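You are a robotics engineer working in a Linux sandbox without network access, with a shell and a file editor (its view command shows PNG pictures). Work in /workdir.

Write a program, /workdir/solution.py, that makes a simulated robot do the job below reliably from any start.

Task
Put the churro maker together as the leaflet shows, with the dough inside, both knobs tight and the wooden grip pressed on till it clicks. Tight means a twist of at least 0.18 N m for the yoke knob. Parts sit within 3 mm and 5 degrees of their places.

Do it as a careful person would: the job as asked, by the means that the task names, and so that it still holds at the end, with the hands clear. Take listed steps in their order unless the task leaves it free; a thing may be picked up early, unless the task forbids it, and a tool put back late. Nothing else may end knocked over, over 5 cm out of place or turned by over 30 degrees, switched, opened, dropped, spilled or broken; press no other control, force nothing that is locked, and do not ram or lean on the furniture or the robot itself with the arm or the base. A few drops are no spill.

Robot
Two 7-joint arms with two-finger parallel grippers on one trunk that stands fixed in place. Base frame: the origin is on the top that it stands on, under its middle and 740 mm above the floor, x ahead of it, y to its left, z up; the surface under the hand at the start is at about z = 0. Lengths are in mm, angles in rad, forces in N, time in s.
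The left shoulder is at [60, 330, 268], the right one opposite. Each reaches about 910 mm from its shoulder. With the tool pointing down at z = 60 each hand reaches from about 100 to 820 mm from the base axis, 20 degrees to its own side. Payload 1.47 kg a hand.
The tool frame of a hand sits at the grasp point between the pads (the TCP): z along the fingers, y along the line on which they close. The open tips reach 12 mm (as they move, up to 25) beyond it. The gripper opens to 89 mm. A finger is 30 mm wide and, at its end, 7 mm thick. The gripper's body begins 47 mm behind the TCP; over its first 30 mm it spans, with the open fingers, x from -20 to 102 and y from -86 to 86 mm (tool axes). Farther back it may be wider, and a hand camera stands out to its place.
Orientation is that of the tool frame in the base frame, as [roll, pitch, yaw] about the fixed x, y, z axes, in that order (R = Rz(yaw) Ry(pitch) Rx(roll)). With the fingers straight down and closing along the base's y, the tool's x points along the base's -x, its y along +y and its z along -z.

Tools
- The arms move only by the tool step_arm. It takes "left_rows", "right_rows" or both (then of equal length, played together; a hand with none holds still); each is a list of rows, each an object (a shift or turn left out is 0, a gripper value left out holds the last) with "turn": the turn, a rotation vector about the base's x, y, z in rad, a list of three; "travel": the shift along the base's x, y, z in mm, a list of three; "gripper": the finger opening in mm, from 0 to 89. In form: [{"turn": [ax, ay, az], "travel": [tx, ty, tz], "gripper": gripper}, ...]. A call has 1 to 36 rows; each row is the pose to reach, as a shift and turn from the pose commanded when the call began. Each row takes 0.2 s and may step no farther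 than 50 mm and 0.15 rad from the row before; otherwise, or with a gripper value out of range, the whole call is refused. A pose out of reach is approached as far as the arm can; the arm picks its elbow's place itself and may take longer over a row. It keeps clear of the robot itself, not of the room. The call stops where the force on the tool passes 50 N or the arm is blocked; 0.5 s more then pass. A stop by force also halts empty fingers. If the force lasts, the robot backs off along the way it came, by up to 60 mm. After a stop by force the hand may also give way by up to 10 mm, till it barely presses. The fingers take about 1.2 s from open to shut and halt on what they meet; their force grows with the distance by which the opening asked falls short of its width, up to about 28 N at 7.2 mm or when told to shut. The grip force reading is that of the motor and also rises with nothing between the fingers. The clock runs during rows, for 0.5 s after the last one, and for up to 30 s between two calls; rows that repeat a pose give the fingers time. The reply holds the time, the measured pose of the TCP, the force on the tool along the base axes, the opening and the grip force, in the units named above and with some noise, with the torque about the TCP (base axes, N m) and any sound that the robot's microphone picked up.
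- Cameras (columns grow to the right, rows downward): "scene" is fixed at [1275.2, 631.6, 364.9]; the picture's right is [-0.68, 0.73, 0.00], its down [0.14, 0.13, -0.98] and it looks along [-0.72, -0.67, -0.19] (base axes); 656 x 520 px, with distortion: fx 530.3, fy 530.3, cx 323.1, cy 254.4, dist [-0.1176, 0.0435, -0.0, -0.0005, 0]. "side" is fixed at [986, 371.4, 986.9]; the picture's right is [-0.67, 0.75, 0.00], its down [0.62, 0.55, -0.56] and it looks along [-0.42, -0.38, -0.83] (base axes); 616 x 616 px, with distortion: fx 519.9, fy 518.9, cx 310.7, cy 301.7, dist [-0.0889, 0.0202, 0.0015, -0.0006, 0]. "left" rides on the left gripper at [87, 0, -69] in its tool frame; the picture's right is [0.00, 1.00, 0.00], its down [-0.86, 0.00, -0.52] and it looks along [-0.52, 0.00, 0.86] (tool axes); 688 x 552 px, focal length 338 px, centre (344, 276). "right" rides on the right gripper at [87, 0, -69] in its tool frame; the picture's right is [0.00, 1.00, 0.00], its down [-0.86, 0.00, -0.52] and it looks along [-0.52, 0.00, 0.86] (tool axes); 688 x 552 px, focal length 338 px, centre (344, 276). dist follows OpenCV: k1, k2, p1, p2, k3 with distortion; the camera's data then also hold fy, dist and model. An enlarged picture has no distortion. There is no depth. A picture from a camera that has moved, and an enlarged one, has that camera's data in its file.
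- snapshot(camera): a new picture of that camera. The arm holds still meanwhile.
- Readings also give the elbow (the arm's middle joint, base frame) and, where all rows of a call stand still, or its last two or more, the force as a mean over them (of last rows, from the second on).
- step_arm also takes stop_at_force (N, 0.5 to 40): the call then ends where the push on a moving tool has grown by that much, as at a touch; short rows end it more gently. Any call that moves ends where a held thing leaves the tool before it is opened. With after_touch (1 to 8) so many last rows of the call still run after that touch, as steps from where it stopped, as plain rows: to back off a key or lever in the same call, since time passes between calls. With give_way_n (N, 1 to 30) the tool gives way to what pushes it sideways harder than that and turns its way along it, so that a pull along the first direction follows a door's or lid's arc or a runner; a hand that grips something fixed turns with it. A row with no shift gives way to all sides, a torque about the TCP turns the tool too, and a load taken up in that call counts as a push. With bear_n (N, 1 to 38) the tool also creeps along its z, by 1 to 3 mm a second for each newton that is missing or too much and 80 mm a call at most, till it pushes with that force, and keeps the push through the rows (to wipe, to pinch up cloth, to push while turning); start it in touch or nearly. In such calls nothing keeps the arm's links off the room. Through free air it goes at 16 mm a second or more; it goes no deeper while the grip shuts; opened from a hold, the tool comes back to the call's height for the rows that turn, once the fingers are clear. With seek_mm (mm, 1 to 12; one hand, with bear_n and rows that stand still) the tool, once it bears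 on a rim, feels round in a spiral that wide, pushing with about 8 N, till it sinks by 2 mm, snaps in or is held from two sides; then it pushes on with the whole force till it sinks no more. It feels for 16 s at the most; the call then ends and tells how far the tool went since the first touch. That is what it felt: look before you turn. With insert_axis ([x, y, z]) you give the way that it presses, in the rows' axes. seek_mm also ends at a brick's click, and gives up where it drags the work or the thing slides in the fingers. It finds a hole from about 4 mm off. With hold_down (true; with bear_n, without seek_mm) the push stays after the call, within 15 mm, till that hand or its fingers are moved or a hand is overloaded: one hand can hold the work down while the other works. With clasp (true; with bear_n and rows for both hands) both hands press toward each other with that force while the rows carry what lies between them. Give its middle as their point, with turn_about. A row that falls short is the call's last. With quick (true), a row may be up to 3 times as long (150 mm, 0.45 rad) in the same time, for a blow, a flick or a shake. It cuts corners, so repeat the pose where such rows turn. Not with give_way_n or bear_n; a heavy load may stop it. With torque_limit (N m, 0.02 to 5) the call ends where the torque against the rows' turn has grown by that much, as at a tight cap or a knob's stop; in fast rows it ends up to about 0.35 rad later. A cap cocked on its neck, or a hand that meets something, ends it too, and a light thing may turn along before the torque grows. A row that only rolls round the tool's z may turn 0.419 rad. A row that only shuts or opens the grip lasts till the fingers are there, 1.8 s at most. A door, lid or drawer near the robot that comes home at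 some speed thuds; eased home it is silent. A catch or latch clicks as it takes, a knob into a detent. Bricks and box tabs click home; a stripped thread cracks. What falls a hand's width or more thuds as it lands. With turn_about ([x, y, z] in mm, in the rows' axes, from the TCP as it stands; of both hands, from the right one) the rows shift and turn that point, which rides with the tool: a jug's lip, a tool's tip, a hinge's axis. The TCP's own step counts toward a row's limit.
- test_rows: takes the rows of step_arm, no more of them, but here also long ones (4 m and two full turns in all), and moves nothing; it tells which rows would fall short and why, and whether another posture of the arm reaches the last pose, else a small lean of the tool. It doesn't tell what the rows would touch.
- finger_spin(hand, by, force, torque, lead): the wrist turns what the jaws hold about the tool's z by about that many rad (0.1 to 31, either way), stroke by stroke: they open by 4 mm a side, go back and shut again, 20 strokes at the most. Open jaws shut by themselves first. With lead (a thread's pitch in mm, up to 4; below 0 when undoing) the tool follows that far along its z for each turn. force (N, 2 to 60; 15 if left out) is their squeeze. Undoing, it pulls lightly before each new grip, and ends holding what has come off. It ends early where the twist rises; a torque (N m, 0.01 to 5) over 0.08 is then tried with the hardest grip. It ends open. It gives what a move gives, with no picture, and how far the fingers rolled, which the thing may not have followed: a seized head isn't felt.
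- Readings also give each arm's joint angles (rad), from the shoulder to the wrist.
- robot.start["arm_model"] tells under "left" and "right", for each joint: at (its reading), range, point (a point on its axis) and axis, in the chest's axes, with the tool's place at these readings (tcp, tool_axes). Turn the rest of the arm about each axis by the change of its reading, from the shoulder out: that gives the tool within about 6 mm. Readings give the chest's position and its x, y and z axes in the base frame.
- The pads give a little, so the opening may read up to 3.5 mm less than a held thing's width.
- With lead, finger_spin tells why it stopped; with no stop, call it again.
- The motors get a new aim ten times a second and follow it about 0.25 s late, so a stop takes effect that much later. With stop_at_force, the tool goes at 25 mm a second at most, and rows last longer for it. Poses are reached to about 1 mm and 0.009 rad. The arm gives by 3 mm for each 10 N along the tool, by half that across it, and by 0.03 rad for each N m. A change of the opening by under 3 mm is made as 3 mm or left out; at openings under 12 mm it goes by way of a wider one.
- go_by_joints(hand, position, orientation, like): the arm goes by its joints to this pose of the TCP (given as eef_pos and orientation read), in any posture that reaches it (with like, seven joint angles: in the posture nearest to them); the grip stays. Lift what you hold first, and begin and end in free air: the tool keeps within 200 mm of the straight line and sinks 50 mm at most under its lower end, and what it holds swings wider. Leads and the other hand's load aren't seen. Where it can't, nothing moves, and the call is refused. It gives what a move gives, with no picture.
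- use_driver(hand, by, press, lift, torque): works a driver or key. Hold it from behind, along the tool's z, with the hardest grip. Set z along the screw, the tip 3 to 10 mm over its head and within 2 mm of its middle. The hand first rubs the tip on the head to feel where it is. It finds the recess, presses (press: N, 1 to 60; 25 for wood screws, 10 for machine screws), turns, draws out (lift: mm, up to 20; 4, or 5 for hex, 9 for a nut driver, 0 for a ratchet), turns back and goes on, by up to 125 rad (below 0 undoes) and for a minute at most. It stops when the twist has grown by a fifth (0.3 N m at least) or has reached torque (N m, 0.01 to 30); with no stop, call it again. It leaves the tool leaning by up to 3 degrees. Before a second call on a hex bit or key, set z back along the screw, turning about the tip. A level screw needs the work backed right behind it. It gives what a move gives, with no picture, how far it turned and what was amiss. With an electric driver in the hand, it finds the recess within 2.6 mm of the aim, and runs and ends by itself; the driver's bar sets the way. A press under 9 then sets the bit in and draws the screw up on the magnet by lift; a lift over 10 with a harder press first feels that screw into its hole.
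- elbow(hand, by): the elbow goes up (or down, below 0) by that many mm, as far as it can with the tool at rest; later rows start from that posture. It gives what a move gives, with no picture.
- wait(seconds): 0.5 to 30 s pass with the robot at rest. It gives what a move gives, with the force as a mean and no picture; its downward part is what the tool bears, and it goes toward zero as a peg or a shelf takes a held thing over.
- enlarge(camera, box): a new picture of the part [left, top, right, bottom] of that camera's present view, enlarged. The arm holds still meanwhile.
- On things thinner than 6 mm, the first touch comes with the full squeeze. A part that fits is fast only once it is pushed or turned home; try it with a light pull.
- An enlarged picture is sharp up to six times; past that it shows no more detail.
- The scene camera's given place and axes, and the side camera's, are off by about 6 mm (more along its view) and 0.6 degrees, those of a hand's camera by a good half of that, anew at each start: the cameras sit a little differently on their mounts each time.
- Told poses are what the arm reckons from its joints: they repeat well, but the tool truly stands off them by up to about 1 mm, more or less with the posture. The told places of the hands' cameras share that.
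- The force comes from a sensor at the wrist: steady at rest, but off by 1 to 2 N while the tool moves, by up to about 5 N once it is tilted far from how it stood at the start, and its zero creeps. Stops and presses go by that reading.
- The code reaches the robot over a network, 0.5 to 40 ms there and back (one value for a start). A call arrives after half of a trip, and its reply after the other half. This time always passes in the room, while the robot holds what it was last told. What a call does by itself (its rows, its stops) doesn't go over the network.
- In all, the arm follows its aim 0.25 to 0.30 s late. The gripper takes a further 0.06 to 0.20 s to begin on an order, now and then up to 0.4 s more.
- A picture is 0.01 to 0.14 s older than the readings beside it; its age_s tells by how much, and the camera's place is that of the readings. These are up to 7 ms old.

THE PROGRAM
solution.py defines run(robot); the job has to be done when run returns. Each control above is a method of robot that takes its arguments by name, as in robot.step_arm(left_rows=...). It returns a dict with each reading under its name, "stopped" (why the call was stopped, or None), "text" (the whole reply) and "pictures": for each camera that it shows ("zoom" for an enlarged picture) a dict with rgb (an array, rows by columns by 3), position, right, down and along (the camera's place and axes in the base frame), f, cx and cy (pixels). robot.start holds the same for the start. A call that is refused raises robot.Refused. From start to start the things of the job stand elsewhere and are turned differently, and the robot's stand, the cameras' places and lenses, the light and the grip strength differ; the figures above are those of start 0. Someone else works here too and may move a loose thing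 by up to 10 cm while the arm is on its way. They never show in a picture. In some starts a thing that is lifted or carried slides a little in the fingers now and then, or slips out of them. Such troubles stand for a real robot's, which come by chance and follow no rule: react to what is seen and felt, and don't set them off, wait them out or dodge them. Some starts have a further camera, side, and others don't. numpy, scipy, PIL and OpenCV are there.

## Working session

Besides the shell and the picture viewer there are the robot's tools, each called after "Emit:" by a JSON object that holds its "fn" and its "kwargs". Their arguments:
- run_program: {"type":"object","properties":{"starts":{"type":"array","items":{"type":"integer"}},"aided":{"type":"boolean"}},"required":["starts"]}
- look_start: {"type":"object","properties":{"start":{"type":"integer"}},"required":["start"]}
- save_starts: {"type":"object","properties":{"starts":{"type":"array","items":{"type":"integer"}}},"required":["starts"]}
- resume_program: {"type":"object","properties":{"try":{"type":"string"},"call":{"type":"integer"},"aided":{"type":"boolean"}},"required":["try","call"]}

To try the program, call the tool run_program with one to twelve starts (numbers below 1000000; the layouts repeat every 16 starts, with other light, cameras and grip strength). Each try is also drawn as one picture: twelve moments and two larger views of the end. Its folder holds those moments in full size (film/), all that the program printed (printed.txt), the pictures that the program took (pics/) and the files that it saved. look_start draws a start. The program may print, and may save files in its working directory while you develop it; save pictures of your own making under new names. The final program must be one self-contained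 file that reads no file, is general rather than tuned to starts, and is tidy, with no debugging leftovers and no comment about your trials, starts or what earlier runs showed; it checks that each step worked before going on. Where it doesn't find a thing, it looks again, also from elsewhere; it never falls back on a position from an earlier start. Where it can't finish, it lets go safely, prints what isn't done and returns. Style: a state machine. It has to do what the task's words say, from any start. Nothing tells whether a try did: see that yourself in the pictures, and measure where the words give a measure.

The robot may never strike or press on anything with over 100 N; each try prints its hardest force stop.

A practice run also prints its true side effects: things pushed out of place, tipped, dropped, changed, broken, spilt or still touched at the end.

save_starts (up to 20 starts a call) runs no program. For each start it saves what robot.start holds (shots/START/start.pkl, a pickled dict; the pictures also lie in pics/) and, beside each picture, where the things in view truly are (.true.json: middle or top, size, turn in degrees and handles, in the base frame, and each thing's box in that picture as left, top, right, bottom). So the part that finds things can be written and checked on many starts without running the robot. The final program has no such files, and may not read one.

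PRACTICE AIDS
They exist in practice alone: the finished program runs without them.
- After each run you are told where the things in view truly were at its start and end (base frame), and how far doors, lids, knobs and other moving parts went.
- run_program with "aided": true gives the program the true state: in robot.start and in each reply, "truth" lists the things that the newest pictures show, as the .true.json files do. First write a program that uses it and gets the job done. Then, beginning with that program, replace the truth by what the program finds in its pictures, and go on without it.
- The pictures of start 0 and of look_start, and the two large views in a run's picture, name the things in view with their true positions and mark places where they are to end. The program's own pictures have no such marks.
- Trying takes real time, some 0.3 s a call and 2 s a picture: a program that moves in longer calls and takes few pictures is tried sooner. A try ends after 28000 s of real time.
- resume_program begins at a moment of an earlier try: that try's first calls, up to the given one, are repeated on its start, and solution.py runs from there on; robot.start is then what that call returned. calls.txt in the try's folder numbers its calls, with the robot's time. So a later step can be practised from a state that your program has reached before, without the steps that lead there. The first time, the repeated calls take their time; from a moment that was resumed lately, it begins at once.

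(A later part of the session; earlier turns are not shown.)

```bash
cd /workdir/dev; cat p6_arm.py p7_cell.py
```

```text
# ---------------------------------------------------------------- the arm

class Setback(Exception):
    """A step did not go as it should."""


def paced(path, stride):
    """Rows' poses along a path, each a stride at most from the last, starting and ending gently."""
    spans = [max(np.linalg.norm(b[:3, 3] - a[:3, 3]) / stride, np.linalg.norm(turn_between(b, a)) / 0.14, 1e-9)
             for a, b in zip(path, path[1:])]
    run = np.concatenate([[0], np.cumsum(spans)])
    steps = np.ones(int(np.ceil(run[-1])))
    if stride > 10:
        steps = np.concatenate([[0.35, 0.7], steps[2:], [0.65, 0.35, 0.1]])
    poses = []
    for mark in np.cumsum(steps) * run[-1] / steps.sum():
        index = min(np.searchsorted(run, mark) - 1, len(spans) - 1)
        a, b, share = path[index], path[index + 1], (mark - run[index]) / spans[index]
        poses.append(pose(a[:3, 3] + share * (b[:3, 3] - a[:3, 3]), turn(share * turn_between(b, a)) @ a[:3, :3]))
    return poses


class Arm:
    """One arm with its gripper and camera."""

    def __init__(self, robot, hand):
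        self.robot, self.hand, self.lens = robot, hand, Lens()
        self.frame = None       # the frame's pose as this arm reckons it
        self.load = self.hold = None    # the part in the hand, and its pose in the tool's frame
        self.aim = None
        self.read(robot.start)

    def read(self, reply):
        """Takes in a reply. The aim follows the pose commanded, and the readings without their scatter."""
        axes = Rotation.from_euler("xyz", reply[self.hand + "_orientation"]).as_matrix()
        self.tool = pose(reply[self.hand + "_eef_pos"], axes)
        self.opening, self.squeeze = reply[self.hand + "_width"], reply[self.hand + "_finger_force"]
        self.force, self.reply = np.array(reply[self.hand + "_ft_force"]), reply
        if self.aim is None or reply["stopped"] or not self.is_at(self.aim, 2.0, 0.02):
            self.aim = self.tool
        else:
            drift = np.concatenate([self.tool[:3, 3] - self.aim[:3, 3], turn_between(self.tool, self.aim)])
            self.aim = nudged(self.aim, 0.5 * drift, self.aim[:3, 3])
        return reply["stopped"]

    def is_at(self, goal, shift=4.0, angle=0.04):
        return (np.linalg.norm(self.tool[:3, 3] - goal[:3, 3]) < shift
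                and np.linalg.norm(turn_between(self.tool, goal)) < angle)

    def rows(self, poses, start, **fingers):
        return {self.hand + "_rows": [dict(travel=(at[:3, 3] - start[:3, 3]).tolist(),
                                           turn=turn_between(at, start).tolist(), **fingers) for at in poses]}

    def play(self, poses, opening=None, **options):
        """Runs through the poses, a row each; gives the reason if it was stopped."""
        fingers = {} if opening is None else {"gripper": float(opening)}
        while poses:
            count = next((index for index, at in enumerate(poses[:36])
                          if np.linalg.norm(turn_between(at, self.aim)) > 2.9), min(36, len(poses)))
            reply = self.robot.step_arm(**self.rows(poses[:count], self.aim, **fingers), **options)
            self.aim, poses = poses[count - 1], poses[count:]
            if poses and not reply["stopped"]:
                aim = self.aim
                self.read(reply)
                self.aim = aim
            elif self.read(reply):
                return reply["stopped"]
        return None

    def follow(self, path, stride=45.0, opening=None):
        """Goes along a path through free air."""
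        poses = paced([self.aim, *path], stride)
        stopped = self.play(poses + poses[-1:], opening)
        if not stopped and not self.is_at(path[-1]) and self.is_at(path[-1], 15.0, 0.15):
            stopped = self.play(paced([self.aim, path[-1]], 5.0))
        if stopped or not self.is_at(path[-1]):
            raise Setback(stopped or "the arm fell short of its goal")

    def feel(self, path, stride, force):
        """Goes slowly along a path; gives the reason if a touch or the like ended it."""
        return self.play(paced([self.aim, *path], stride), stop_at_force=force)

    def can_follow(self, path):
        poses = path[::len(path) // 30 + 1] + path[-3:]
        return "short" not in self.robot.test_rows(**self.rows(poses, self.aim))["text"]

    def set_fingers(self, opening):
        self.play([self.aim] * 2, opening)

    def back_off(self, length):
        """Draws the tool back along its fingers, as far as the arm can."""
        poses = paced([self.aim, self.aim @ pose(-length * UP)], 15.0)
        self.play(poses + poses[-1:])

    def go_by_joints(self, goal):
        """Goes to a pose in the posture nearest to the one that the arm started in."""
        self.read(self.robot.go_by_joints(
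            hand=self.hand, position=goal[:3, 3].tolist(), like=list(self.robot.start[self.hand + "_joint angles"]),
            orientation=Rotation.from_matrix(goal[:3, :3]).as_euler("xyz").tolist()))

    def heard(self, *sounds):
        return any(line.startswith("heard") and sound in line
                   for line in self.reply["text"].splitlines() for sound in sounds)

    @property
    def load_corners(self):
        return apply(self.tool @ self.hold, self.load.kind.shape.corners)

    def rest(self, seconds):
        self.read(self.robot.wait(seconds=seconds))

    def view(self, picture):
        return View(picture, self.lens, self.tool, self.opening)

    def snapshot(self):
        return self.view(self.robot.snapshot(camera=self.hand)["pictures"][self.hand])

    def close_up(self, points, margin):
        """An enlarged picture of the points and a margin in mm about them."""
        local = apply(inverse(self.tool @ pose(CAMERA_PLACE, CAMERA_AXES) @ self.lens.offset), points)
        scale = WIDE_FOCAL / np.maximum(local[:, 2:], 30)
        pixels = WIDE_SIZE / 2 + local[:, :2] * scale
        low, high = (pixels - margin * scale).min(0), (pixels + margin * scale).max(0)
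        half = WIDE_SIZE / 2 * np.clip(np.max((high - low) / WIDE_SIZE), 1 / 4, 0.8)
        middle = np.clip((low + high) / 2, half, WIDE_SIZE - half)
        frame = [int(edge) for edge in (*(middle - half), *(middle + half))]
        return self.view(self.robot.enlarge(camera=self.hand, box=frame)["pictures"]["zoom"])


# ---------------------------------------------------------------- moving about and looking

# Rounds of tool poses (x, y, yaw, lean) from which the right hand's camera overlooks the table.
OVERVIEWS = [[pose([x, y, 320], tool_axes(yaw, [0, -lean, 0])) for x, y, yaw, lean in spots] for spots in (
    ((330, -40, 0, 0.1), (540, -40, 0, 0.15), (690, -40, 0, 0.5)),
    ((640, -60, 1.9, 0.3), (420, -130, 1.7, 0), (240, -130, 1.5, 0)),
    ((260, 60, -0.7, 0), (420, 40, -1.4, 0), (620, -20, -1.4, 0.3)))]
# Loose things may have been moved, so the hands travel above the tallest of them everywhere.
LOOSE_LAYER = Shape([box("grey", (-200, 1100), (-700, 700), (0, 100))]), pose()
ROD_HOLD = 175.0    # the height in the frame at which the plunger's rod has room for the fingers
# How a part may have moved in the fingers, in the tool's axes: only along them, or every way that the pads allow.
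ALONG_FINGERS = np.array([1e-3, 0.5, 4, 1e-5, 1e-5, 0.01])
BETWEEN_PADS = np.array([4, 0.5, 4, 1e-5, 0.1, 0.01])


class Workcell:
    """The two arms, of which one works at a time, and what they know of the scene."""

    def __init__(self, robot, parts):
        self.arms = {hand: Arm(robot, hand) for hand in SIDES}
        self.arm = self.arms["left"]
        self.scene = Scene(parts)

    @contextmanager
    def other_hand(self):
        """Lets the other arm work for a while, with this one staying as it is."""
        self.arm = self.arms[OTHER[self.arm.hand]]
        try:
            self.arm.rest(0.5)
            yield self.arm
        finally:
            self.arm = self.arms[OTHER[self.arm.hand]]

    def way_to(self, goal):
        arm = self.arm
        points = gripper_shape(round(arm.opening)).skin
        if arm.load:
            points = np.vstack([points, apply(arm.hold, arm.load.kind.shape.skin)])
        return route(arm.hand, arm.aim, goal, points, self.scene.things() + [LOOSE_LAYER])

    def can_reach(self, *goals):
        return self.arm.can_follow(self.way_to(goals[0]) + list(goals[1:]))

    def travel(self, goal, opening=None):
        self.arm.follow(self.way_to(goal), 30.0 if self.arm.load else 45.0, opening)

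    def park(self):
        """Takes the hand out of the way; from high up, by the joints if the usual way is barred."""
        arm, outward = self.arm, -SIDES[self.arm.hand] * 0.85
        goal = pose(SHOULDERS[arm.hand] + turn(UP * outward) @ [270, 0, 62], tool_axes(outward))
        try:
            self.travel(goal)
        except Setback:
            arm.play(paced([arm.aim, pose([*arm.aim[:2, 3], 340], arm.aim[:3, :3])], 15.0))
            if arm.tool[2, 3] < 250:
                raise
            arm.go_by_joints(goal)

    def use(self, hand):
        """Changes over to a hand; the first time, it gets to know its camera."""
        if hand != self.arm.hand:
            self.park()
            self.arm = self.arms[hand]
            self.arm.rest(0.5)
        if self.arm.frame is None and self.scene.frame is not None:
            self.calibrate()

    def calibrate(self):
        frame, arm, views = self.scene.frame, self.arm, []
        roll = wrist_roll(arm.hand, arm.aim)
        for yaw in np.copysign(2.0, roll) * np.array([1, 0, -1]):
            self.travel(pose(frame[:3, 3] + 258 * UP, tool_axes(bearing(arm.hand, frame) + yaw)), 89)
            views.append(arm.close_up(apply(frame, [[0, 0, 73]]), 125))
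        if arm.lens.wood is None:
            views[1].learn_wood()
        found, share = calibrate(views, frame)
        if share < 0.4:
            raise Setback("the frame does not show as it should")
        arm.frame = found

    def overview(self, tools):
        self.use("right")
        views = []
        for tool in tools:
            self.travel(tool, 89)
            views.append(self.arm.snapshot())
        return views

    def survey(self):
        """Finds the frame, what else stands fixed, and the parts that show from above."""
        scene, views = self.scene, []
        for tools in OVERVIEWS:
            views += self.overview(tools)
            views[1].learn_wood()
            scene.frame = find_frame(views)
            if scene.frame is not None:
                break
        else:
            raise Setback("the frame is not to be seen")
        self.calibrate()
        scene.frame = self.arm.frame
        scene.board = find_board(views, scene.frame)
        leaflet = find_leaflet(views)
        scene.fixtures = [*ROBOT, (FRAME, scene.frame)] + ([] if leaflet is None else [(LEAFLET, leaflet)])
        rings = search(RING, None, (0,), views, scene.ground, scene.fixtures, TABLE[scene.ground(TABLE) > 0])
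        scene.fixtures += [(RING, at) for score, at in rings[:1] if score > FOUND]
        for part in sorted(scene.parts, key=lambda part: (part.kind.colour is None, -part.kind.shape.radius)):
            self.find(part, views, TABLE, part.kind.tilts if part.kind.colour else (0,))
            if part.kind is YOKE_KIND and part.at is not None and part.at[2, 3] > scene.ground(part.middle) + 6:
                scene.fixtures.append((SUPPORTS, part.at))
        scene.is_surveyed = True

    def sighting(self, part, views, tiles, tilts=None):
        """The likeliest pose of a part over the tiles, with its agreement."""
        kind, scene, others = part.kind, self.scene, self.scene.things(without=part)
        lifts = (0,) if kind.is_round else (0, -SUPPORTS.corners[:, 2].min())
        found = search(kind.shape, kind.colour, tilts or kind.tilts, views, scene.ground, others, tiles, lifts)
        if part.seat is not None and np.linalg.norm((tiles - part.seat[:3, 3])[:, :2], axis=1).min() < TILE:
            score, at = search_seat(kind.shape, part.seat, kind.lead, views, others)
            found += [(score, at)] if score > SEEN_ON_SEAT else []
        found = [(score, at) for score, at in found
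                 if all(np.linalg.norm(apply(at, kind.shape.middle) - place) > 15 for place in part.ruled_out)]
        return max(found, key=lambda item: item[0], default=(0.0, None))

    def find(self, part, views, tiles, tilts=None):
        """Looks for a part over the tiles; tells whether it is there."""
        return part.accept(*self.sighting(part, views, tiles, tilts))

    def look_at(self, point, part=None, elsewhere=False):
        """Takes the camera to where it sees the point; if asked, well away from where it is now."""
        def sight(tool):
            return unit(point - apply(tool, CAMERA_PLACE))

        tools = (tool for tool in viewpoints(self.arm.hand, point, self.arm.aim, self.scene, part)
                 if not elsewhere or sight(tool) @ sight(self.arm.aim) < np.cos(0.5))
        tool = next(filter(self.can_reach, islice(tools, 12)), None)
        if tool is not None:
            self.travel(tool, 89)
        return tool is not None

    def hunt(self, part):
        """Looks for a part about the place where it was last, then over the whole table from three sides."""
        def looks():
            if part.last_seen is not None:
                spot = part.last_seen * [1, 1, 0] + 90 * UP
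                views = [self.arm.snapshot() for again in (False, True) if self.look_at(spot, elsewhere=again)]
                yield views, tiles_near(spot, 250)
            for tools in OVERVIEWS:
                yield self.overview(tools), TABLE

        best = (0.0, None)
        for views, tiles in looks():
            best = max(best, self.sighting(part, views, tiles), key=lambda item: item[0])
            if best[0] > SURE:
                break
        if not part.accept(*best):
            part.ruled_out.clear()
            raise Setback(f"the {part.kind.name} is not to be seen")

    def pinpoint(self, part):
        """Looks closely at a part from two sides; tells whether it lies where it was thought to."""
        middle, corners, views = part.middle, apply(part.at, part.kind.shape.corners), []
        for again in (False, True):
            if self.look_at(middle, part, again):
                views += [self.arm.snapshot(), self.arm.close_up(corners, 15)]
        if not self.find(part, views, middle[None]):
            part.ruled_out.append(middle)
            self.find(part, views[-2:], tiles_near(middle, 150))
            return False
        self.check_neighbours(part, views[::2])
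        return True

    def check_neighbours(self, part, views):
        """Brings the places of the loose parts about this one up to date."""
        for other in self.scene.parts:
            if other is part or other.done:
                continue
            if other.at is not None:
                hiders = self.scene.things(without=other)
                seeing = [view for view in views if in_sight(view, other.middle[None], [view.fingers, *hiders])[0]]
                if (np.linalg.norm(other.middle - part.middle) > 220 or not seeing
                        or agreement(*other.thing, seeing, hiders) > 0.25):
                    continue
            known = other.at
            if not self.find(other, views, tiles_near(part.middle if known is None else other.middle, 130)):
                other.at = known

    def rod_holds(self, hand):
        """The ways for a hand to hold the plunger's rod, between the yoke and the grip's place."""
        things = self.scene.fixtures + [part.thing for part in self.scene.parts if part.done and part.kind is KNOB_KIND]
        return rod_holds(hand, self.scene.frame @ pose(ROD_HOLD * UP), things)

    def best_hand(self, part):
        """The hand that takes a part most easily, with a liking for the one at work."""
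        def cost(hand):
            grasp = next(grasps(hand, part, self.scene), None)
            span = np.linalg.norm(part.middle - SHOULDERS[hand])
            helping = next(self.rod_holds(OTHER[hand]), [300])[0] if part.kind is GRIP_KIND else 0
            return (grasp.cost if grasp else 1000 + span / 10) + helping + part.doubts[hand] + 15 * (hand != self.arm.hand)
        return min(SIDES, key=cost)

    def measure_hold(self, view):
        """Finds how the load sits in the fingers; tells whether it shows there."""
        kind = self.arm.load.kind
        shape = squeezed(DOUGH, view.opening / kind.width) if kind is DOUGH_KIND else kind.shape
        found = []
        for sag in (0, 4, 8, 12, 16, 20, -4, -8):
            for freedom, doubt in ((ALONG_FINGERS, 0.0), (BETWEEN_PADS, 0.03)):
                at, _ = fit(shape, shifted(view.tool @ self.arm.hold, -sag * UP), [view], freedom,
                            (4, 3, 2, 1.2, 0.8, 0.5), axes=view.tool[:3, :3])
                found.append((agreement(shape, at, [view]) - doubt, at))
            score, at = max(found, key=lambda item: item[0])
            if score > 0.65:
                break
        if score > 0.35:
            self.arm.hold = inverse(view.tool) @ at
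        return score > 0.35
```

```bash
cd /workdir/dev; cat p8_job.py
```

```text
# ---------------------------------------------------------------- the job

TOUCH = 7.0             # the push that counts as meeting something
DOUGH_SQUEEZE = 5.5     # how far the fingers press into the dough: about half the force that would dent it
DOUGH_PLAY = 2.0        # how far off the frame's axis the dough may be left
KNOB_TORQUE = 0.3       # N m
HARDEST_PRESS = 48.0
MOST_ATTEMPTS = 16      # for each part

MATES = {BARREL_KIND: NOZZLE_KIND, DOUGH_KIND: BARREL_KIND, PLUNGER_KIND: BARREL_KIND, GRIP_KIND: PLUNGER_KIND}
# How far beyond its seat the hand aims with a part (8 for the others), and how far short it may stop (3).
OVERSHOOT = {DOUGH_KIND: 0.0, PLUNGER_KIND: 2.0, GRIP_KIND: 2.0}
SLACK = {KNOB_KIND: 2.5, GRIP_KIND: 5.0}
INWARD = {BARREL_KIND: 0.4, DOUGH_KIND: 1.0}    # how far a part may be aimed off its mate, toward the frame's axis


class State(Enum):
    SURVEY = auto()
    NEXT_PART = auto()
    LOCATE = auto()
    GRASP = auto()
    LIFT = auto()
    SET_DOWN = auto()
    CARRY = auto()
    INSERT = auto()
    TIGHTEN = auto()
    HOLD_ROD = auto()
    PRESS = auto()
    RELEASE = auto()
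    VERIFY = auto()
    CENTRE = auto()
    RECOVER = auto()
    GIVE_UP = auto()
    FINISH = auto()
    END = auto()


class Job:
    """The state machine. Each state is the method of its name, which gives the next state."""

    def __init__(self, robot):
        self.robot = robot
        self.parts = [Part(NOZZLE_KIND), Part(BARREL_KIND), Part(DOUGH_KIND), Part(PLUNGER_KIND), Part(YOKE_KIND),
                      Part(KNOB_KIND, STUDS[0]), Part(KNOB_KIND, STUDS[1]), Part(GRIP_KIND)]
        self.cell = Workcell(robot, self.parts)
        self.scene = self.cell.scene
        self.part = self.parts[0]
        self.taken = None       # the grasp by which the part is held
        self.rod_hold = None    # the other hand's pose, from when it sets out for the plunger's rod

    @property
    def arm(self):
        return self.cell.arm

    def part_of(self, kind):
        return next((part for part in self.parts if part.kind is kind), None)

    def run(self):
        state = State.SURVEY
        while state is not State.END:
            try:
                state = getattr(self, state.name.lower())()
            except (Setback, self.robot.Refused) as trouble:
                print(f"{state.name}: {trouble}")
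                self.part.attempts += 1
                if state is State.GIVE_UP:
                    state = State.FINISH
                elif state is State.FINISH:
                    state = State.END
                else:
                    state = State.RECOVER if self.part.attempts < MOST_ATTEMPTS else State.GIVE_UP
        missing = [part.kind.name for part in self.parts if not part.done]
        print("Not done: " + ", ".join(missing) if missing else "The churro maker is put together.")

    def survey(self):
        self.cell.survey()
        return State.NEXT_PART

    def next_part(self):
        waiting = [part for part in self.parts if not part.done]
        if not waiting:
            return State.FINISH
        self.part = waiting[0]
        self.part.seat = self.part.seat_in(self.scene.frame)
        return State.LOCATE if self.part.attempts < MOST_ATTEMPTS else State.GIVE_UP

    def locate(self):
        cell, part = self.cell, self.part
        part.attempts += 1
        for _ in range(6):
            if part.at is None:
                cell.hunt(part)
            cell.use(cell.best_hand(part))
            part.seat = part.seat_in(self.arm.frame)
            if not cell.pinpoint(part):
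                continue
            part.done = part.is_home
            if part.done:
                return State.NEXT_PART
            if cell.best_hand(part) == self.arm.hand:
                return State.GRASP
        raise Setback(f"the {part.kind.name} is not where it seemed to be")

    def grasp(self):
        arm, part = self.arm, self.part
        self.taken = self.close_on(part)
        arm.load, arm.hold = part, gripped(part.kind, inverse(arm.tool) @ part.at)
        return State.LIFT

    def close_on(self, part):
        """Gets the fingers round a part and closes them; gives the grasp."""
        cell, arm, kind = self.cell, self.arm, part.kind
        options = islice(grasps(arm.hand, part, self.scene), 12)
        grasp = next((grasp for grasp in options if cell.can_reach(grasp.before, grasp.tool)), None)
        if grasp is None:
            part.doubts[arm.hand] += 150
            raise Setback(f"there is no way to take the {kind.name}")
        cell.travel(grasp.before, grasp.opening)
        view, others = arm.close_up(apply(part.at, kind.shape.corners), 12), self.scene.things(without=part)
        at, _ = fit(kind.shape, part.at, [view], LEVEL, (3, 2, 1.2, 0.8), others)
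        if agreement(kind.shape, at, [view], others) < 0.3:
            part.at = None
            raise Setback(f"the {kind.name} is no longer where it was")
        tool = shifted(grasp.tool, apply(at, kind.shape.middle) - part.middle)
        part.at = at
        arm.follow([tool @ pose((10 - grasp.run_up) * UP)], 10.0)
        if arm.feel([tool], 4.0, TOUCH) and not arm.is_at(tool, 2.0):
            raise Setback(f"the fingers met something on their way to the {kind.name}")
        if kind is DOUGH_KIND:
            arm.set_fingers(kind.width)
        arm.set_fingers(kind.width - DOUGH_SQUEEZE if kind is DOUGH_KIND else 0)
        if not self.is_gripping(kind):
            raise Setback(f"the fingers did not close on the {kind.name}")
        return grasp

    def is_gripping(self, kind=None):
        arm, kind = self.arm, kind or self.part.kind
        return -6 < arm.opening - kind.width < 2.5 and arm.squeeze > (1.0 if kind is DOUGH_KIND else 8.0)

    def check_grip(self):
        if not self.is_gripping():
            raise Setback(f"the {self.part.kind.name} has slipped out")

    def lift(self):
        """Lifts the part, or takes it off its seat; a knob or a grip that holds on there is left on."""
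        arm, part, kind, start = self.arm, self.part, self.part.kind, self.arm.aim
        on_seat, part.at, part.ruled_out = part.is_on_seat, None, []
        if not on_seat:
            arm.follow([shifted(start, 30 * UP)], 10.0)
        elif arm.feel([shifted(start, (kind.lead + 18) * UP)], 2.0, TOUCH) and self.is_gripping():
            arm.follow([start], 5.0)
            part.fast = kind is GRIP_KIND
            return State.TIGHTEN if kind is KNOB_KIND else State.RELEASE
        self.check_grip()
        part.fast = False
        return State.CARRY if self.taken.hold.rest is None else State.SET_DOWN

    def set_down(self):
        """Puts the part on a free spot of the board, from where it can be taken in a better way."""
        cell, arm, part, kind = self.cell, self.arm, self.part, self.part.kind
        cell.measure_hold(arm.close_up(arm.load_corners, 10))
        tools = stagings(arm.hand, part, arm.hold, self.taken.hold.rest or 0.0, arm.aim[:3, 3], self.scene)
        tool = next((tool for tool in islice(tools, 12) if cell.can_reach(shifted(tool, 30 * UP), tool)), None)
        if tool is None:
            raise Setback(f"there is no room to set the {kind.name} down")
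        cell.travel(shifted(tool, 30 * UP))
        self.check_grip()
        goal = tool @ arm.hold
        doubt = 0.5 if cell.measure_hold(arm.close_up(arm.load_corners, 10)) else 15.0
        tool = placed_like(goal, arm.hold, tool, kind.is_round)
        arm.follow([shifted(tool, (10 + doubt) * UP)], 10.0)
        arm.feel([shifted(tool, -doubt * UP)], 1.5, 4.0)
        self.let_go()
        part.laid_at.append(part.middle)
        part.doubts = dict.fromkeys(SIDES, 0.0) if self.taken.hold.rest is not None else part.doubts
        return State.NEXT_PART

    def let_go(self):
        arm, part = self.arm, self.part
        part.at = arm.tool @ arm.hold
        part.last_seen = part.middle
        arm.set_fingers(min(89, part.kind.width + RELEASE))
        arm.load = None
        arm.back_off(run_up(part.kind, arm.hold))

    def carry(self):
        cell, arm, part, kind = self.cell, self.arm, self.part, self.part.kind
        things = self.scene.things()
        if kind is GRIP_KIND:
            things += [(gripper_shape(ROD_OPENING), tool) for _, tool in islice(cell.rod_holds(OTHER[arm.hand]), 1)]
        goal, rise = shifted(part.seat, self.short_of_seat() * UP), kind.lead + 18 - self.short_of_seat()
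        tools = placings(arm.hand, goal, arm.hold, kind, things, rise)
        tool = next((tool for tool in islice(tools, 12) if cell.can_reach(shifted(tool, rise * UP), tool)), None)
        if tool is None:
            part.doubts[arm.hand] += 150
            raise Setback(f"there is no way to put the {kind.name} in")
        cell.travel(shifted(tool, rise * UP))
        self.check_grip()
        return State.INSERT

    def short_of_seat(self):
        """How far above its seat the part in hand is to be let go or worked on."""
        kind = self.part.kind
        if kind is DOUGH_KIND:
            return kind.lead + 2 - (self.arm.hold[2, 3] - finger_reach(kind.width - DOUGH_SQUEEZE))
        return THREAD_LENGTH if kind is KNOB_KIND else 0.0

    def sight_seat(self):
        """Measures the part and what it goes onto in one picture; gives the tool's pose that would seat it."""
        arm, part, kind = self.arm, self.part, self.part.kind
        mate = self.part_of(MATES.get(kind))
        shape, at = (mate.kind.shape, mate.seat_in(arm.frame)) if mate else (FRAME, arm.frame)
        mouth = apply(part.seat, circle(25 if mate else 60, kind.lead, 8))
        view = arm.close_up(np.vstack([arm.load_corners, mouth]), 10)
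        if not self.cell.measure_hold(view):
            raise Setback(f"the {kind.name} does not show in the fingers")
        others = [(kind.shape, arm.tool @ arm.hold)]
        others += [other.thing for other in self.parts if other.done and other is not mate]
        found, _ = fit(shape, at, [view], SEATED, (3, 2, 1.2, 0.8, 0.5), others)
        if agreement(shape, found, [view], others) < 0.3:
            if mate:
                mate.done = False
            raise Setback(f"the place for the {kind.name} does not show")
        place = apply(found, [part.stud, 0, 0])[:2]
        part.seat[:2, 3] = place + np.clip(arm.frame[:2, 3] - place, -1, 1) * INWARD.get(kind, 0.0)
        return placed_like(part.seat, arm.hold, arm.aim, kind.is_round)

    def insert(self):
        arm, kind = self.arm, self.part.kind
        for _ in range(3):
            tool = self.sight_seat()
            above, short = shifted(tool, (kind.lead + 4) * UP), self.short_of_seat()
            arm.follow([above], 5.0)
            arm.follow([above], 5.0)
            arm.feel([shifted(tool, (short - OVERSHOOT.get(kind, 8.0)) * UP)], 2.0, TOUCH)
            self.check_grip()
            if arm.tool[2, 3] - tool[2, 3] - short < SLACK.get(kind, 3.0):
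                return {KNOB_KIND: State.TIGHTEN, GRIP_KIND: State.HOLD_ROD}.get(kind, State.RELEASE)
            arm.follow([shifted(tool, (kind.lead + 18) * UP)], 10.0)
        raise Setback(f"the {kind.name} does not go in")

    def tighten(self):
        arm, stopped = self.arm, None
        for _ in range(5):
            stopped = arm.read(self.robot.finger_spin(hand=arm.hand, by=31, lead=THREAD_PITCH, torque=KNOB_TORQUE))
            if stopped:
                break
        self.part.fast = "twist" in (stopped or "")
        if not self.part.fast:
            raise Setback(stopped or "the knob turns without getting tight")
        return State.RELEASE

    def hold_rod(self):
        """The other hand takes the plunger's rod, since the press on the grip would crush the dough under it."""
        cell, back = self.cell, pose(-ROD_RUN_UP * UP)
        tools = [tool for _, tool in cell.rod_holds(OTHER[self.arm.hand])]
        self.part.doubts[self.arm.hand] += 150
        with cell.other_hand() as helper:
            tool = next((tool for tool in tools if cell.can_reach(tool @ back, tool)), None)
            if tool is None:
                raise Setback("the other hand cannot get at the rod")
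            self.rod_hold = tool
            cell.travel(tool @ back, ROD_OPENING)
            helper.follow([tool @ pose(-45 * UP)], 15.0)
            helper.follow([tool @ pose(-40 * UP)], 5.0)
            if helper.feel([tool], 4.0, TOUCH):
                raise Setback("the fingers met something on their way to the rod")
            helper.set_fingers(0)
            if abs(helper.opening - PLUNGER_KIND.width) > 4:
                raise Setback("the fingers did not close on the rod")
        return State.PRESS

    def press(self):
        """The hands go toward each other by turns, in steps that match how far each gives, till the grip clicks."""
        arm, helper, start = self.arm, self.cell.arms[OTHER[self.arm.hand]], self.arm.aim
        for mover, step in 16 * [(helper, 1.5 * UP), (arm, -2.5 * UP)]:
            stopped = mover.play([shifted(mover.aim, step / 2), shifted(mover.aim, step)])
            self.part.fast = mover.heard("snap", "click")
            if stopped or self.part.fast or abs(mover.force[2]) > HARDEST_PRESS:
                break
        arm.play([shifted(arm.aim, max(start[2, 3] - arm.aim[2, 3], 0) / 2 * UP)])
        if not self.part.fast:
            arm.set_fingers(GRIP_KIND.width + RELEASE)
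            raise Setback("the grip does not click")
        return State.RELEASE

    def free_rod(self):
        if self.rod_hold is not None:
            with self.cell.other_hand() as helper:
                if helper.is_at(self.rod_hold, 60.0, 0.2):
                    helper.play(paced([helper.aim, shifted(helper.aim, (self.rod_hold - helper.aim)[2, 3] * UP)], 3.0))
                    helper.set_fingers(ROD_OPENING)
                    helper.back_off(ROD_RUN_UP)
                self.rod_hold = None
                self.cell.park()

    def release(self):
        self.let_go()
        self.free_rod()
        return State.VERIFY

    def verify(self):
        """A look from where the hand stands; if that leaves a doubt, the part is located anew."""
        part, shape = self.part, self.part.kind.shape
        view = self.arm.close_up(apply(part.seat, shape.corners), 12)
        score, at = search_seat(shape, part.seat, 0, [view], self.scene.things(without=part))
        part.at = at if score > SEEN_ON_SEAT else part.seat
        part.done = score > SEEN_ON_SEAT and part.is_home
        if not part.done:
            print(f"VERIFY: the {part.kind.name} is not seen in its place")
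        elif part.kind is DOUGH_KIND and np.linalg.norm(self.off_axis(part)) > DOUGH_PLAY and part.attempts < 4:
            return State.CENTRE
        return State.NEXT_PART

    def off_axis(self, part):
        return (part.at[:3, 3] - self.arm.frame[:3, 3]) * [1, 1, 0]

    def centre(self):
        """Moves the barrel through its play, so that its wall shoves the dough toward the frame's axis."""
        arm, barrel = self.arm, self.part_of(BARREL_KIND)
        self.part.attempts += 1
        grasp = self.close_on(barrel)
        middle, way = shifted(arm.aim, -self.off_axis(barrel)), -unit(self.off_axis(self.part))
        arm.play([shifted(middle, UP + step * way) for step in (0, 1, 2, 3, 3, 3, 2, 1, 0)] + [middle])
        arm.set_fingers(BARREL_KIND.width + RELEASE)
        arm.back_off(grasp.run_up)
        return State.VERIFY

    def recover(self):
        """Gets the hands clear, with the part if it is still held and comes away freely."""
        cell, arm, part = self.cell, self.arm, self.part
        self.free_rod()
        arm.rest(0.5)
        if arm.load and self.is_gripping():
            part.mishandlings += 1
            if part.mishandlings % 3 and not arm.feel([shifted(arm.aim, 30 * UP)], 3.0, TOUCH):
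                return State.SET_DOWN
            self.lower_and_let_go()
        else:
            if arm.load:
                part.last_seen, arm.load = apply(arm.tool @ arm.hold, part.kind.shape.middle), None
            arm.set_fingers(min(89, max(arm.opening, part.kind.width) + RELEASE))
            arm.back_off(40)
        cell.park()
        return State.NEXT_PART if self.scene.is_surveyed else State.SURVEY

    def lower_and_let_go(self):
        """Lowers the part straight down till it meets something, and leaves it there."""
        arm = self.arm
        arm.feel([shifted(arm.aim, -(arm.load_corners[:, 2].min() + 3) * UP)], 3.0, 4.0)
        self.let_go()

    def give_up(self):
        self.free_rod()
        if self.arm.load and self.is_gripping():
            self.lower_and_let_go()
        self.arm.load = None
        self.arm.set_fingers(min(89, max(self.arm.opening, self.part.kind.width) + RELEASE))
        self.arm.back_off(40)
        return State.FINISH

    def finish(self):
        self.cell.park()
        return State.END


def run(robot):
    Job(robot).run()
```

```bash
cd /workdir/dev; cat dbg.py inj.py build.sh log.sh resume.py lib.py ed.py
```

```text
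# ---- dev logging (not part of the final program)
import time as _time
np.set_printoptions(precision=2, suppress=True, linewidth=200)
_T = {"truth": [], "t": 0.0, "job": None}
_NAMES = {"nozzle": "star nozzle", "barrel": "dough barrel", "dough": "roll of dough", "plunger": "plunger", "yoke": "yoke bar", "knob": "yoke knob", "grip": "plunger grip"}
_SHAPES = {id(k.shape): k.name for k in (NOZZLE_KIND, BARREL_KIND, DOUGH_KIND, PLUNGER_KIND, YOKE_KIND, KNOB_KIND, GRIP_KIND)}
_SHAPES[id(FRAME)] = "frame"
def _fmt(p):
    return "%s tilt %.1f yaw %.0f" % (p[:3, 3].round(1), np.degrees(min(tilt_of(p), np.pi - tilt_of(p))), np.degrees(heading(p[:, 0])))
def _truth(name, near):
    T = [t for t in _T["truth"] if t["name"] == _NAMES.get(name)]
    if not T: return ""
    t = min(T, key=lambda t: np.linalg.norm(np.array(t["centre"]) - near))
    return " | true err %s tilt %s" % ((near - t["centre"]).round(1), t["tilt"])
_DROPS = {"chance": 0.0, "had": set(), "only": None, "share": None}
def _inject(f, k):
    job = _T["job"]; arm = job.arm; rows = k.get(arm.hand + "_rows", [])
    if _DROPS["chance"] and arm.load and _T["state"] == "carry" and len(rows) > 8 and id(arm.load) not in _DROPS["had"]:
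        _DROPS["had"].add(id(arm.load)); rnd = _DROPS["rnd"]
        if rnd.random() < _DROPS["chance"] and (not _DROPS["only"] or arm.load.kind.name in _DROPS["only"]):
            i = int(len(rows) * (_DROPS["share"] or rnd.uniform(0.15, 0.8))); rows = rows[:i + 2]
            rows[i:] = [dict(r, gripper=min(89, arm.load.kind.width + 25)) for r in rows[i:]]
            r = dict(f(**{arm.hand + "_rows": rows})); r["stopped"] = "INJECTED drop"; print("    INJECTED drop at", r[arm.hand + "_eef_pos"])
            return r
    return f(**k)
class _Robot:
    def __init__(s, r): s._r = r; s.start = r.start; s.Refused = r.Refused; s.n = 0
    def __getattr__(s, name):
        f = getattr(s._r, name)
        def call(**k):
            r = _inject(f, k) if name == "step_arm" else f(**k); s.n += 1
            if r.get("truth"): _T["truth"] = r["truth"]
            _T["t"] = r.get("time", _T["t"])
            notes = [l[:110] for l in r["text"].split("\n") if l.startswith(("heard", "stopped", "fingers rolled"))]
            if name == "test_rows" and "short" in r["text"]: print("    test:", r["text"][:160])
            if notes or "stop_at_force" in k or "bear_n" in k or _T.get("loud"):
                h = _T["job"].arm.hand
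                if h + "_eef_pos" in r: print("    #%d %s p %s F %s T %s w %s sq %s %s" % (s.n, name, r[h + "_eef_pos"], r[h + "_ft_force"], r[h + "_torque"], r[h + "_width"], r[h + "_finger_force"], notes))
            return r
        return call
_FIX = dict(FRAME=FRAME, LEAFLET=LEAFLET, RING=RING, SUPPORTS=SUPPORTS)
def _dump(job, name):
    sc = job.scene; ix = lambda p: None if p is None else job.parts.index(p)
    _pickle.dump(dict(state=name, hand=job.arm.hand, part=ix(job.part), seat=job.part.seat, board=sc.board, frame=sc.frame, rest=job.taken and job.taken.hold.rest,
        fixtures=[(n, at) for s, at in sc.fixtures for n in _FIX if _FIX[n] is s], parts=[(p.at, p.last_seen, p.done) for p in job.parts],
        arms={h: (a.lens.offset, a.lens.wood, a.frame, ix(a.load), a.hold) for h, a in job.cell.arms.items()}), open("state_%04d.pkl" % job.robot.n, "wb"))
def _restore(job, d):
    sc = job.scene; px = lambda i: None if i is None else job.parts[i]
    job.cell.arm = job.cell.arms[d["hand"]]; job.part = px(d["part"] or 0); job.part.seat = d["seat"]; sc.is_surveyed = True; sc.board, sc.frame = d["board"], d["frame"]
    job.taken = Grasp(0, None, Hold(0, None, d["rest"]), 0, 0)
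    sc.fixtures = [*ROBOT] + [(_FIX[n], at) for n, at in d["fixtures"]]
    for p, v in zip(job.parts, d["parts"]): p.at, p.last_seen, p.done = v; p.fast = p.done
    for h, v in d["arms"].items():
        a = job.cell.arms[h]; a.lens.offset, a.lens.wood, a.frame, i, a.hold = v; a.load = px(i)
    job.survey = lambda: State[d["state"].upper()]
_RESUME = None
def _wrap_state(name):
    f = getattr(Job, name)
    def g(self):
        print("[%6.1f #%d cpu %.0f] %s %s %s" % (_T["t"], self.robot.n, _time.process_time(), name.upper(), self.part.kind.name if self.part else "", self.arm.hand), flush=True)
        _T["state"] = name; _T["loud"] = name in ("press", "centre")
        _dump(self, name)
        r = f(self)
        if name == "survey":
            print("    frame", _fmt(self.scene.frame), [(p.kind.name, None if p.at is None else p.middle.round().tolist()) for p in self.parts])
        if name == "locate": print("    at", _fmt(self.part.at), _truth(self.part.kind.name, self.part.middle))
        if name == "grasp": print("    cost %.0f hold %s w %.1f sq %.1f F %s" % (self.taken.cost, _fmt(self.arm.hold), self.arm.opening, self.arm.squeeze, self.arm.force))
        return r
    setattr(Job, name, g)
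for _s in State:
    if _s is not State.END: _wrap_state(_s.name.lower())
_agreement, _search = agreement, search
def search(shape, *a, **k):
    _T["quiet"] = True
    r = _search(shape, *a, **k)
    _T["quiet"] = False
    print("    search", _SHAPES.get(id(shape)), [(round(float(s), 2), apply(at, shape.middle).round().tolist(), round(np.degrees(tilt_of(at)))) for s, at in r[:3]])
    return r
_N = [0]
import pickle as _pickle
def _save(v, file, **more):
    job = _T["job"]
    _pickle.dump(dict(png=cv2.imencode(".png", v.rgb)[1], f=v.focal, centre=v.centre, told=v.told, tool=v.tool, opening=v.opening, offset=v.lens.offset, wood=v.lens.wood,
        state=_T["state"], part=job.part and job.part.kind.name, hold=job.arm.hold, seat=job.part.seat, frame=job.arm.frame, board=job.scene.board, hand=job.arm.hand, truth=_T["truth"], call=job.robot.n,
        parts=[(p.kind.name, p.at, p.done) for p in job.parts], **more), open(file + ".pkl", "wb"))
_view = Arm.view
def _kept(self, picture):
    v = _view(self, picture); _save(v, "shot_%04d" % _T["job"].robot.n); return v
Arm.view = _kept
def agreement(shape, at, views, others=()):
    s = _agreement(shape, at, views, others)
    if not _T.get("quiet") and len(views) == 1 and not views[0].is_wide:
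        v = views[0]; im = v.rgb.copy(); _N[0] += 1
        for u in v.project(outline(v, shape, at, shape.radius / 20, [v.fingers, *others])[0]): cv2.circle(im, (int(u[0] * 16), int(u[1] * 16)), 18, (0, 255, 0), -1, cv2.LINE_AA, 4)
        name = _SHAPES.get(id(shape), "dough"); cv2.imwrite("fit_%03d_%s.jpg" % (_N[0], name), im[:, :, ::-1])
        print("    fit_%03d %s %.2f %s | in tool %s%s" % (_N[0], name, s, _fmt(at), _fmt(inverse(v.tool) @ at), _truth(name, apply(at, shape.middle))))
    return s
def run(robot):
    job = _T["job"] = Job(_Robot(robot))
    _DROPS["rnd"] = np.random.default_rng(int(sum(int(p["rgb"].sum()) for p in robot.start["pictures"].values()) + abs(robot.start["left_eef_pos"][0]) * 10))
    if _RESUME:
        import base64
        _restore(job, _pickle.loads(base64.b64decode(_RESUME[1]))); job.robot.n = _RESUME[0]
    job.run()
_DROPS["chance"] = 0.35
#!/bin/bash
cd /workdir/dev; cat p[1-9]_*.py > ../solution.py; [ "$1" = clean ] || cat dbg.py "$@" >> ../solution.py; python -m py_compile ../solution.py && wc -l ../solution.py
#!/bin/bash
# log.sh RUN: states and troubles only
grep -v "^    \(fit_\|#\|at \|cost\|search\)" /workdir/runs/$1*/printed.txt | grep -v "NEXT_PART\|RELEASE\|VERIFY \|LIFT \|CARRY \|INSERT \|GRASP " | sed 's/ cpu [0-9]*//' | cut -c1-${2:-150}
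# resume.py RUN CALL [extra.py]: builds solution.py so that it goes on from that moment
import sys,glob,os,base64,subprocess
from lib import *
run,call=sys.argv[1],int(sys.argv[2]); d=glob.glob('/workdir/runs/'+run+'*')[0]; f=d+'/state_%04d.pkl'%call
if os.path.exists(f): st=pickle.load(open(f,'rb'))
else:
    S=[s for s in map(lambda f:pickle.load(open(f,'rb')),sorted(glob.glob(d+'/shot_*.pkl')))]; nxt=[s for s in S if s['call']>call][0]
    V=[s['view'] for s in islice(shots([run],['survey']),3)]; [v.learn_wood() for v in V]; L=find_leaflet(V)
    arms={h:(np.eye(4),None,None,None,None) for h in SIDES}
    for s in S:
        if s['call']<=call: arms[s['hand']]=(s['offset'],s['wood'],s['frame'],None,None); last=s
    st=dict(state='next_part',hand=last['hand'],part=None,seat=None,board=nxt['board'],frame=arms['right'][2],rest=None,fixtures=[('FRAME',arms['right'][2]),('LEAFLET',L)],
        parts=[(a,None if a is None else a[:3,3],dn) for n,a,dn in nxt['parts']],arms=arms)
open('res.py','w').write('_RESUME = (%d, %r)\n'%(call,base64.b64encode(pickle.dumps(st))))
print(st['state'],st['hand'],st['part']); subprocess.run(['./build.sh','res.py',*sys.argv[3:]])
import os,glob
for f in sorted(glob.glob('/workdir/dev/p[1-9]_*.py')):
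    exec(compile(open(f).read(),f,'exec'))
from data import load,ALL,sheet
def draw(view,items,others=(),im=None):
    im=view.rgb.copy() if im is None else im
    for shape,at in items:
        P,N=outline(view,shape,at,shape.radius/25,[view.fingers,*others])
        for u in view.project(P): cv2.circle(im,(int(u[0]*16),int(u[1]*16)),18,(0,255,0),-1,cv2.LINE_AA,4)
    return im
def views_of(d,lenses):
    return [(s['tag'],s['hand'],View(s['pic'],lenses[s['hand']],s['tool'],s['width'] or 89),s) for s in d['shots']]
def calibrated(n):
    d=load(n); L={'left':Lens(),'right':Lens()}; V=views_of(d,L); Fs={}
    F=np.array([t['centre'] for t in d['truth'] if 'frame' in t['name']][0])
    for h in L:
        vs=[v for t,hh,v,s in V if hh==h and t.startswith('cal')]; vs[1].learn_wood(); Fs[h],q=calibrate(vs,pose([F[0],F[1],12]))
    return d,V,Fs
import pickle
KINDS={k.name:k for k in (NOZZLE_KIND, BARREL_KIND, DOUGH_KIND, PLUNGER_KIND, YOKE_KIND, KNOB_KIND, GRIP_KIND)}
def shot(f):
    d=pickle.load(open(f,'rb')); L=Lens(); L.offset,L.wood=d['offset'],d['wood']; A=d['told'][:3,:3]
    d['view']=View(dict(rgb=cv2.imdecode(d['png'],1),f=d['f'],cx=d['centre'][0]+.5,cy=d['centre'][1]+.5,right=A[:,0],down=A[:,1],along=A[:,2]),L,d['tool'],d['opening']); d['file']=f
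    return d
def shots(runs,state=None,part=None):
    for r in runs:
        for f in sorted(glob.glob('/workdir/runs/%s*/shot_*.pkl'%r)):
            d=pickle.load(open(f,'rb'))
            if (state is None or d['state'] in state) and (part is None or d['part'] in part): yield shot(f)
def state(run,call):
    f=[f for f in sorted(glob.glob('/workdir/runs/%s*/state_*.pkl'%run)) if int(f[-8:-4])<=call][-1]
    return pickle.load(open(f,'rb'))
_FIX = dict(FRAME=FRAME, LEAFLET=LEAFLET, RING=RING, SUPPORTS=SUPPORTS)
def scene_of(run,call):
    d=state(run,call); parts=[Part(k) for k in (NOZZLE_KIND,BARREL_KIND,DOUGH_KIND,PLUNGER_KIND,YOKE_KIND,KNOB_KIND,KNOB_KIND,GRIP_KIND)]
    sc=Scene(parts); sc.board,sc.frame=d['board'],d['frame']; sc.fixtures=[*ROBOT]+[(_FIX[n],at) for n,at in d['fixtures']]
    for p,v in zip(parts,d['parts']): p.at,p.last_seen,p.done=v
    return sc
def sub(f,*pairs):
    p='/workdir/dev/'+f; s=open(p).read()
    for a,b in zip(pairs[::2],pairs[1::2]):
        assert s.count(a)==1,(f,s.count(a),a)
        s=s.replace(a,b)
    open(p,'w').write(s)
def cut(f,a,b,new):
    p='/workdir/dev/'+f; s=open(p).read(); assert s.count(a)==1,(f,a,s.count(a)); i=s.index(a); j=s.index(b,i+1) if b else len(s)
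    open(p,'w').write(s[:i]+new+s[j:])
```

```bash
cd /workdir/dev; ls ../runs | tail -12; ./log.sh 028_start65 200 | head -80
```

```text
022_start53
023_start53
024_start53
025_start53
026_start53
027_start53
028_start64
028_start65
028_start72
028_start74
028_start76
028_start78
[   0.0 #0] SURVEY nozzle left
    frame [510.4 -54.8  12. ] tilt 0.0 yaw 0 [('nozzle', [732.0, -147.0, 35.0]), ('barrel', [695.0, -3.0, 54.0]), ('dough', [577.0, 55.0, 41.0]), ('plunger', [324.0, -222.0, 49.0]), ('yoke', [309.0, 5
[  43.3 #16] LOCATE nozzle right
[ 111.6 #40] LOCATE barrel right
[ 134.9 #55] SET_DOWN barrel right
[ 147.2 #63] LOCATE barrel right
[ 183.0 #87] LOCATE dough right
[ 222.5 #112] LOCATE plunger right
[ 248.0 #127] SET_DOWN plunger right
[ 260.1 #135] LOCATE plunger right
[ 298.0 #159] LOCATE yoke right
[ 333.1 #183] LOCATE knob right
[ 365.5 #204] TIGHTEN knob right
[ 529.8 #210] LOCATE knob right
[ 548.8 #221] SET_DOWN knob right
[ 562.8 #229] LOCATE knob right
[ 589.8 #245] SET_DOWN knob right
[ 604.0 #253] LOCATE knob right
[ 634.2 #274] TIGHTEN knob right
[ 799.1 #280] LOCATE grip right
LOCATE: the frame does not show as it should
[ 819.4 #288] RECOVER grip left
[ 830.9 #293] LOCATE grip left
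LOCATE: the frame does not show as it should
[ 845.4 #299] RECOVER grip left
[ 857.0 #304] LOCATE grip left
LOCATE: the frame does not show as it should
[ 871.5 #310] RECOVER grip left
[ 883.0 #315] LOCATE grip left
LOCATE: the frame does not show as it should
[ 897.2 #321] RECOVER grip left
[ 908.8 #326] LOCATE grip left
LOCATE: the frame does not show as it should
[ 923.3 #332] RECOVER grip left
[ 934.8 #337] LOCATE grip left
LOCATE: the frame does not show as it should
[ 949.2 #343] RECOVER grip left
[ 960.7 #348] LOCATE grip left
LOCATE: the frame does not show as it should
[ 975.1 #354] RECOVER grip left
[ 986.6 #359] LOCATE grip left
LOCATE: the frame does not show as it should
[1000.9 #365] GIVE_UP grip left
[1004.3 #367] FINISH grip left
Not done: grip
```

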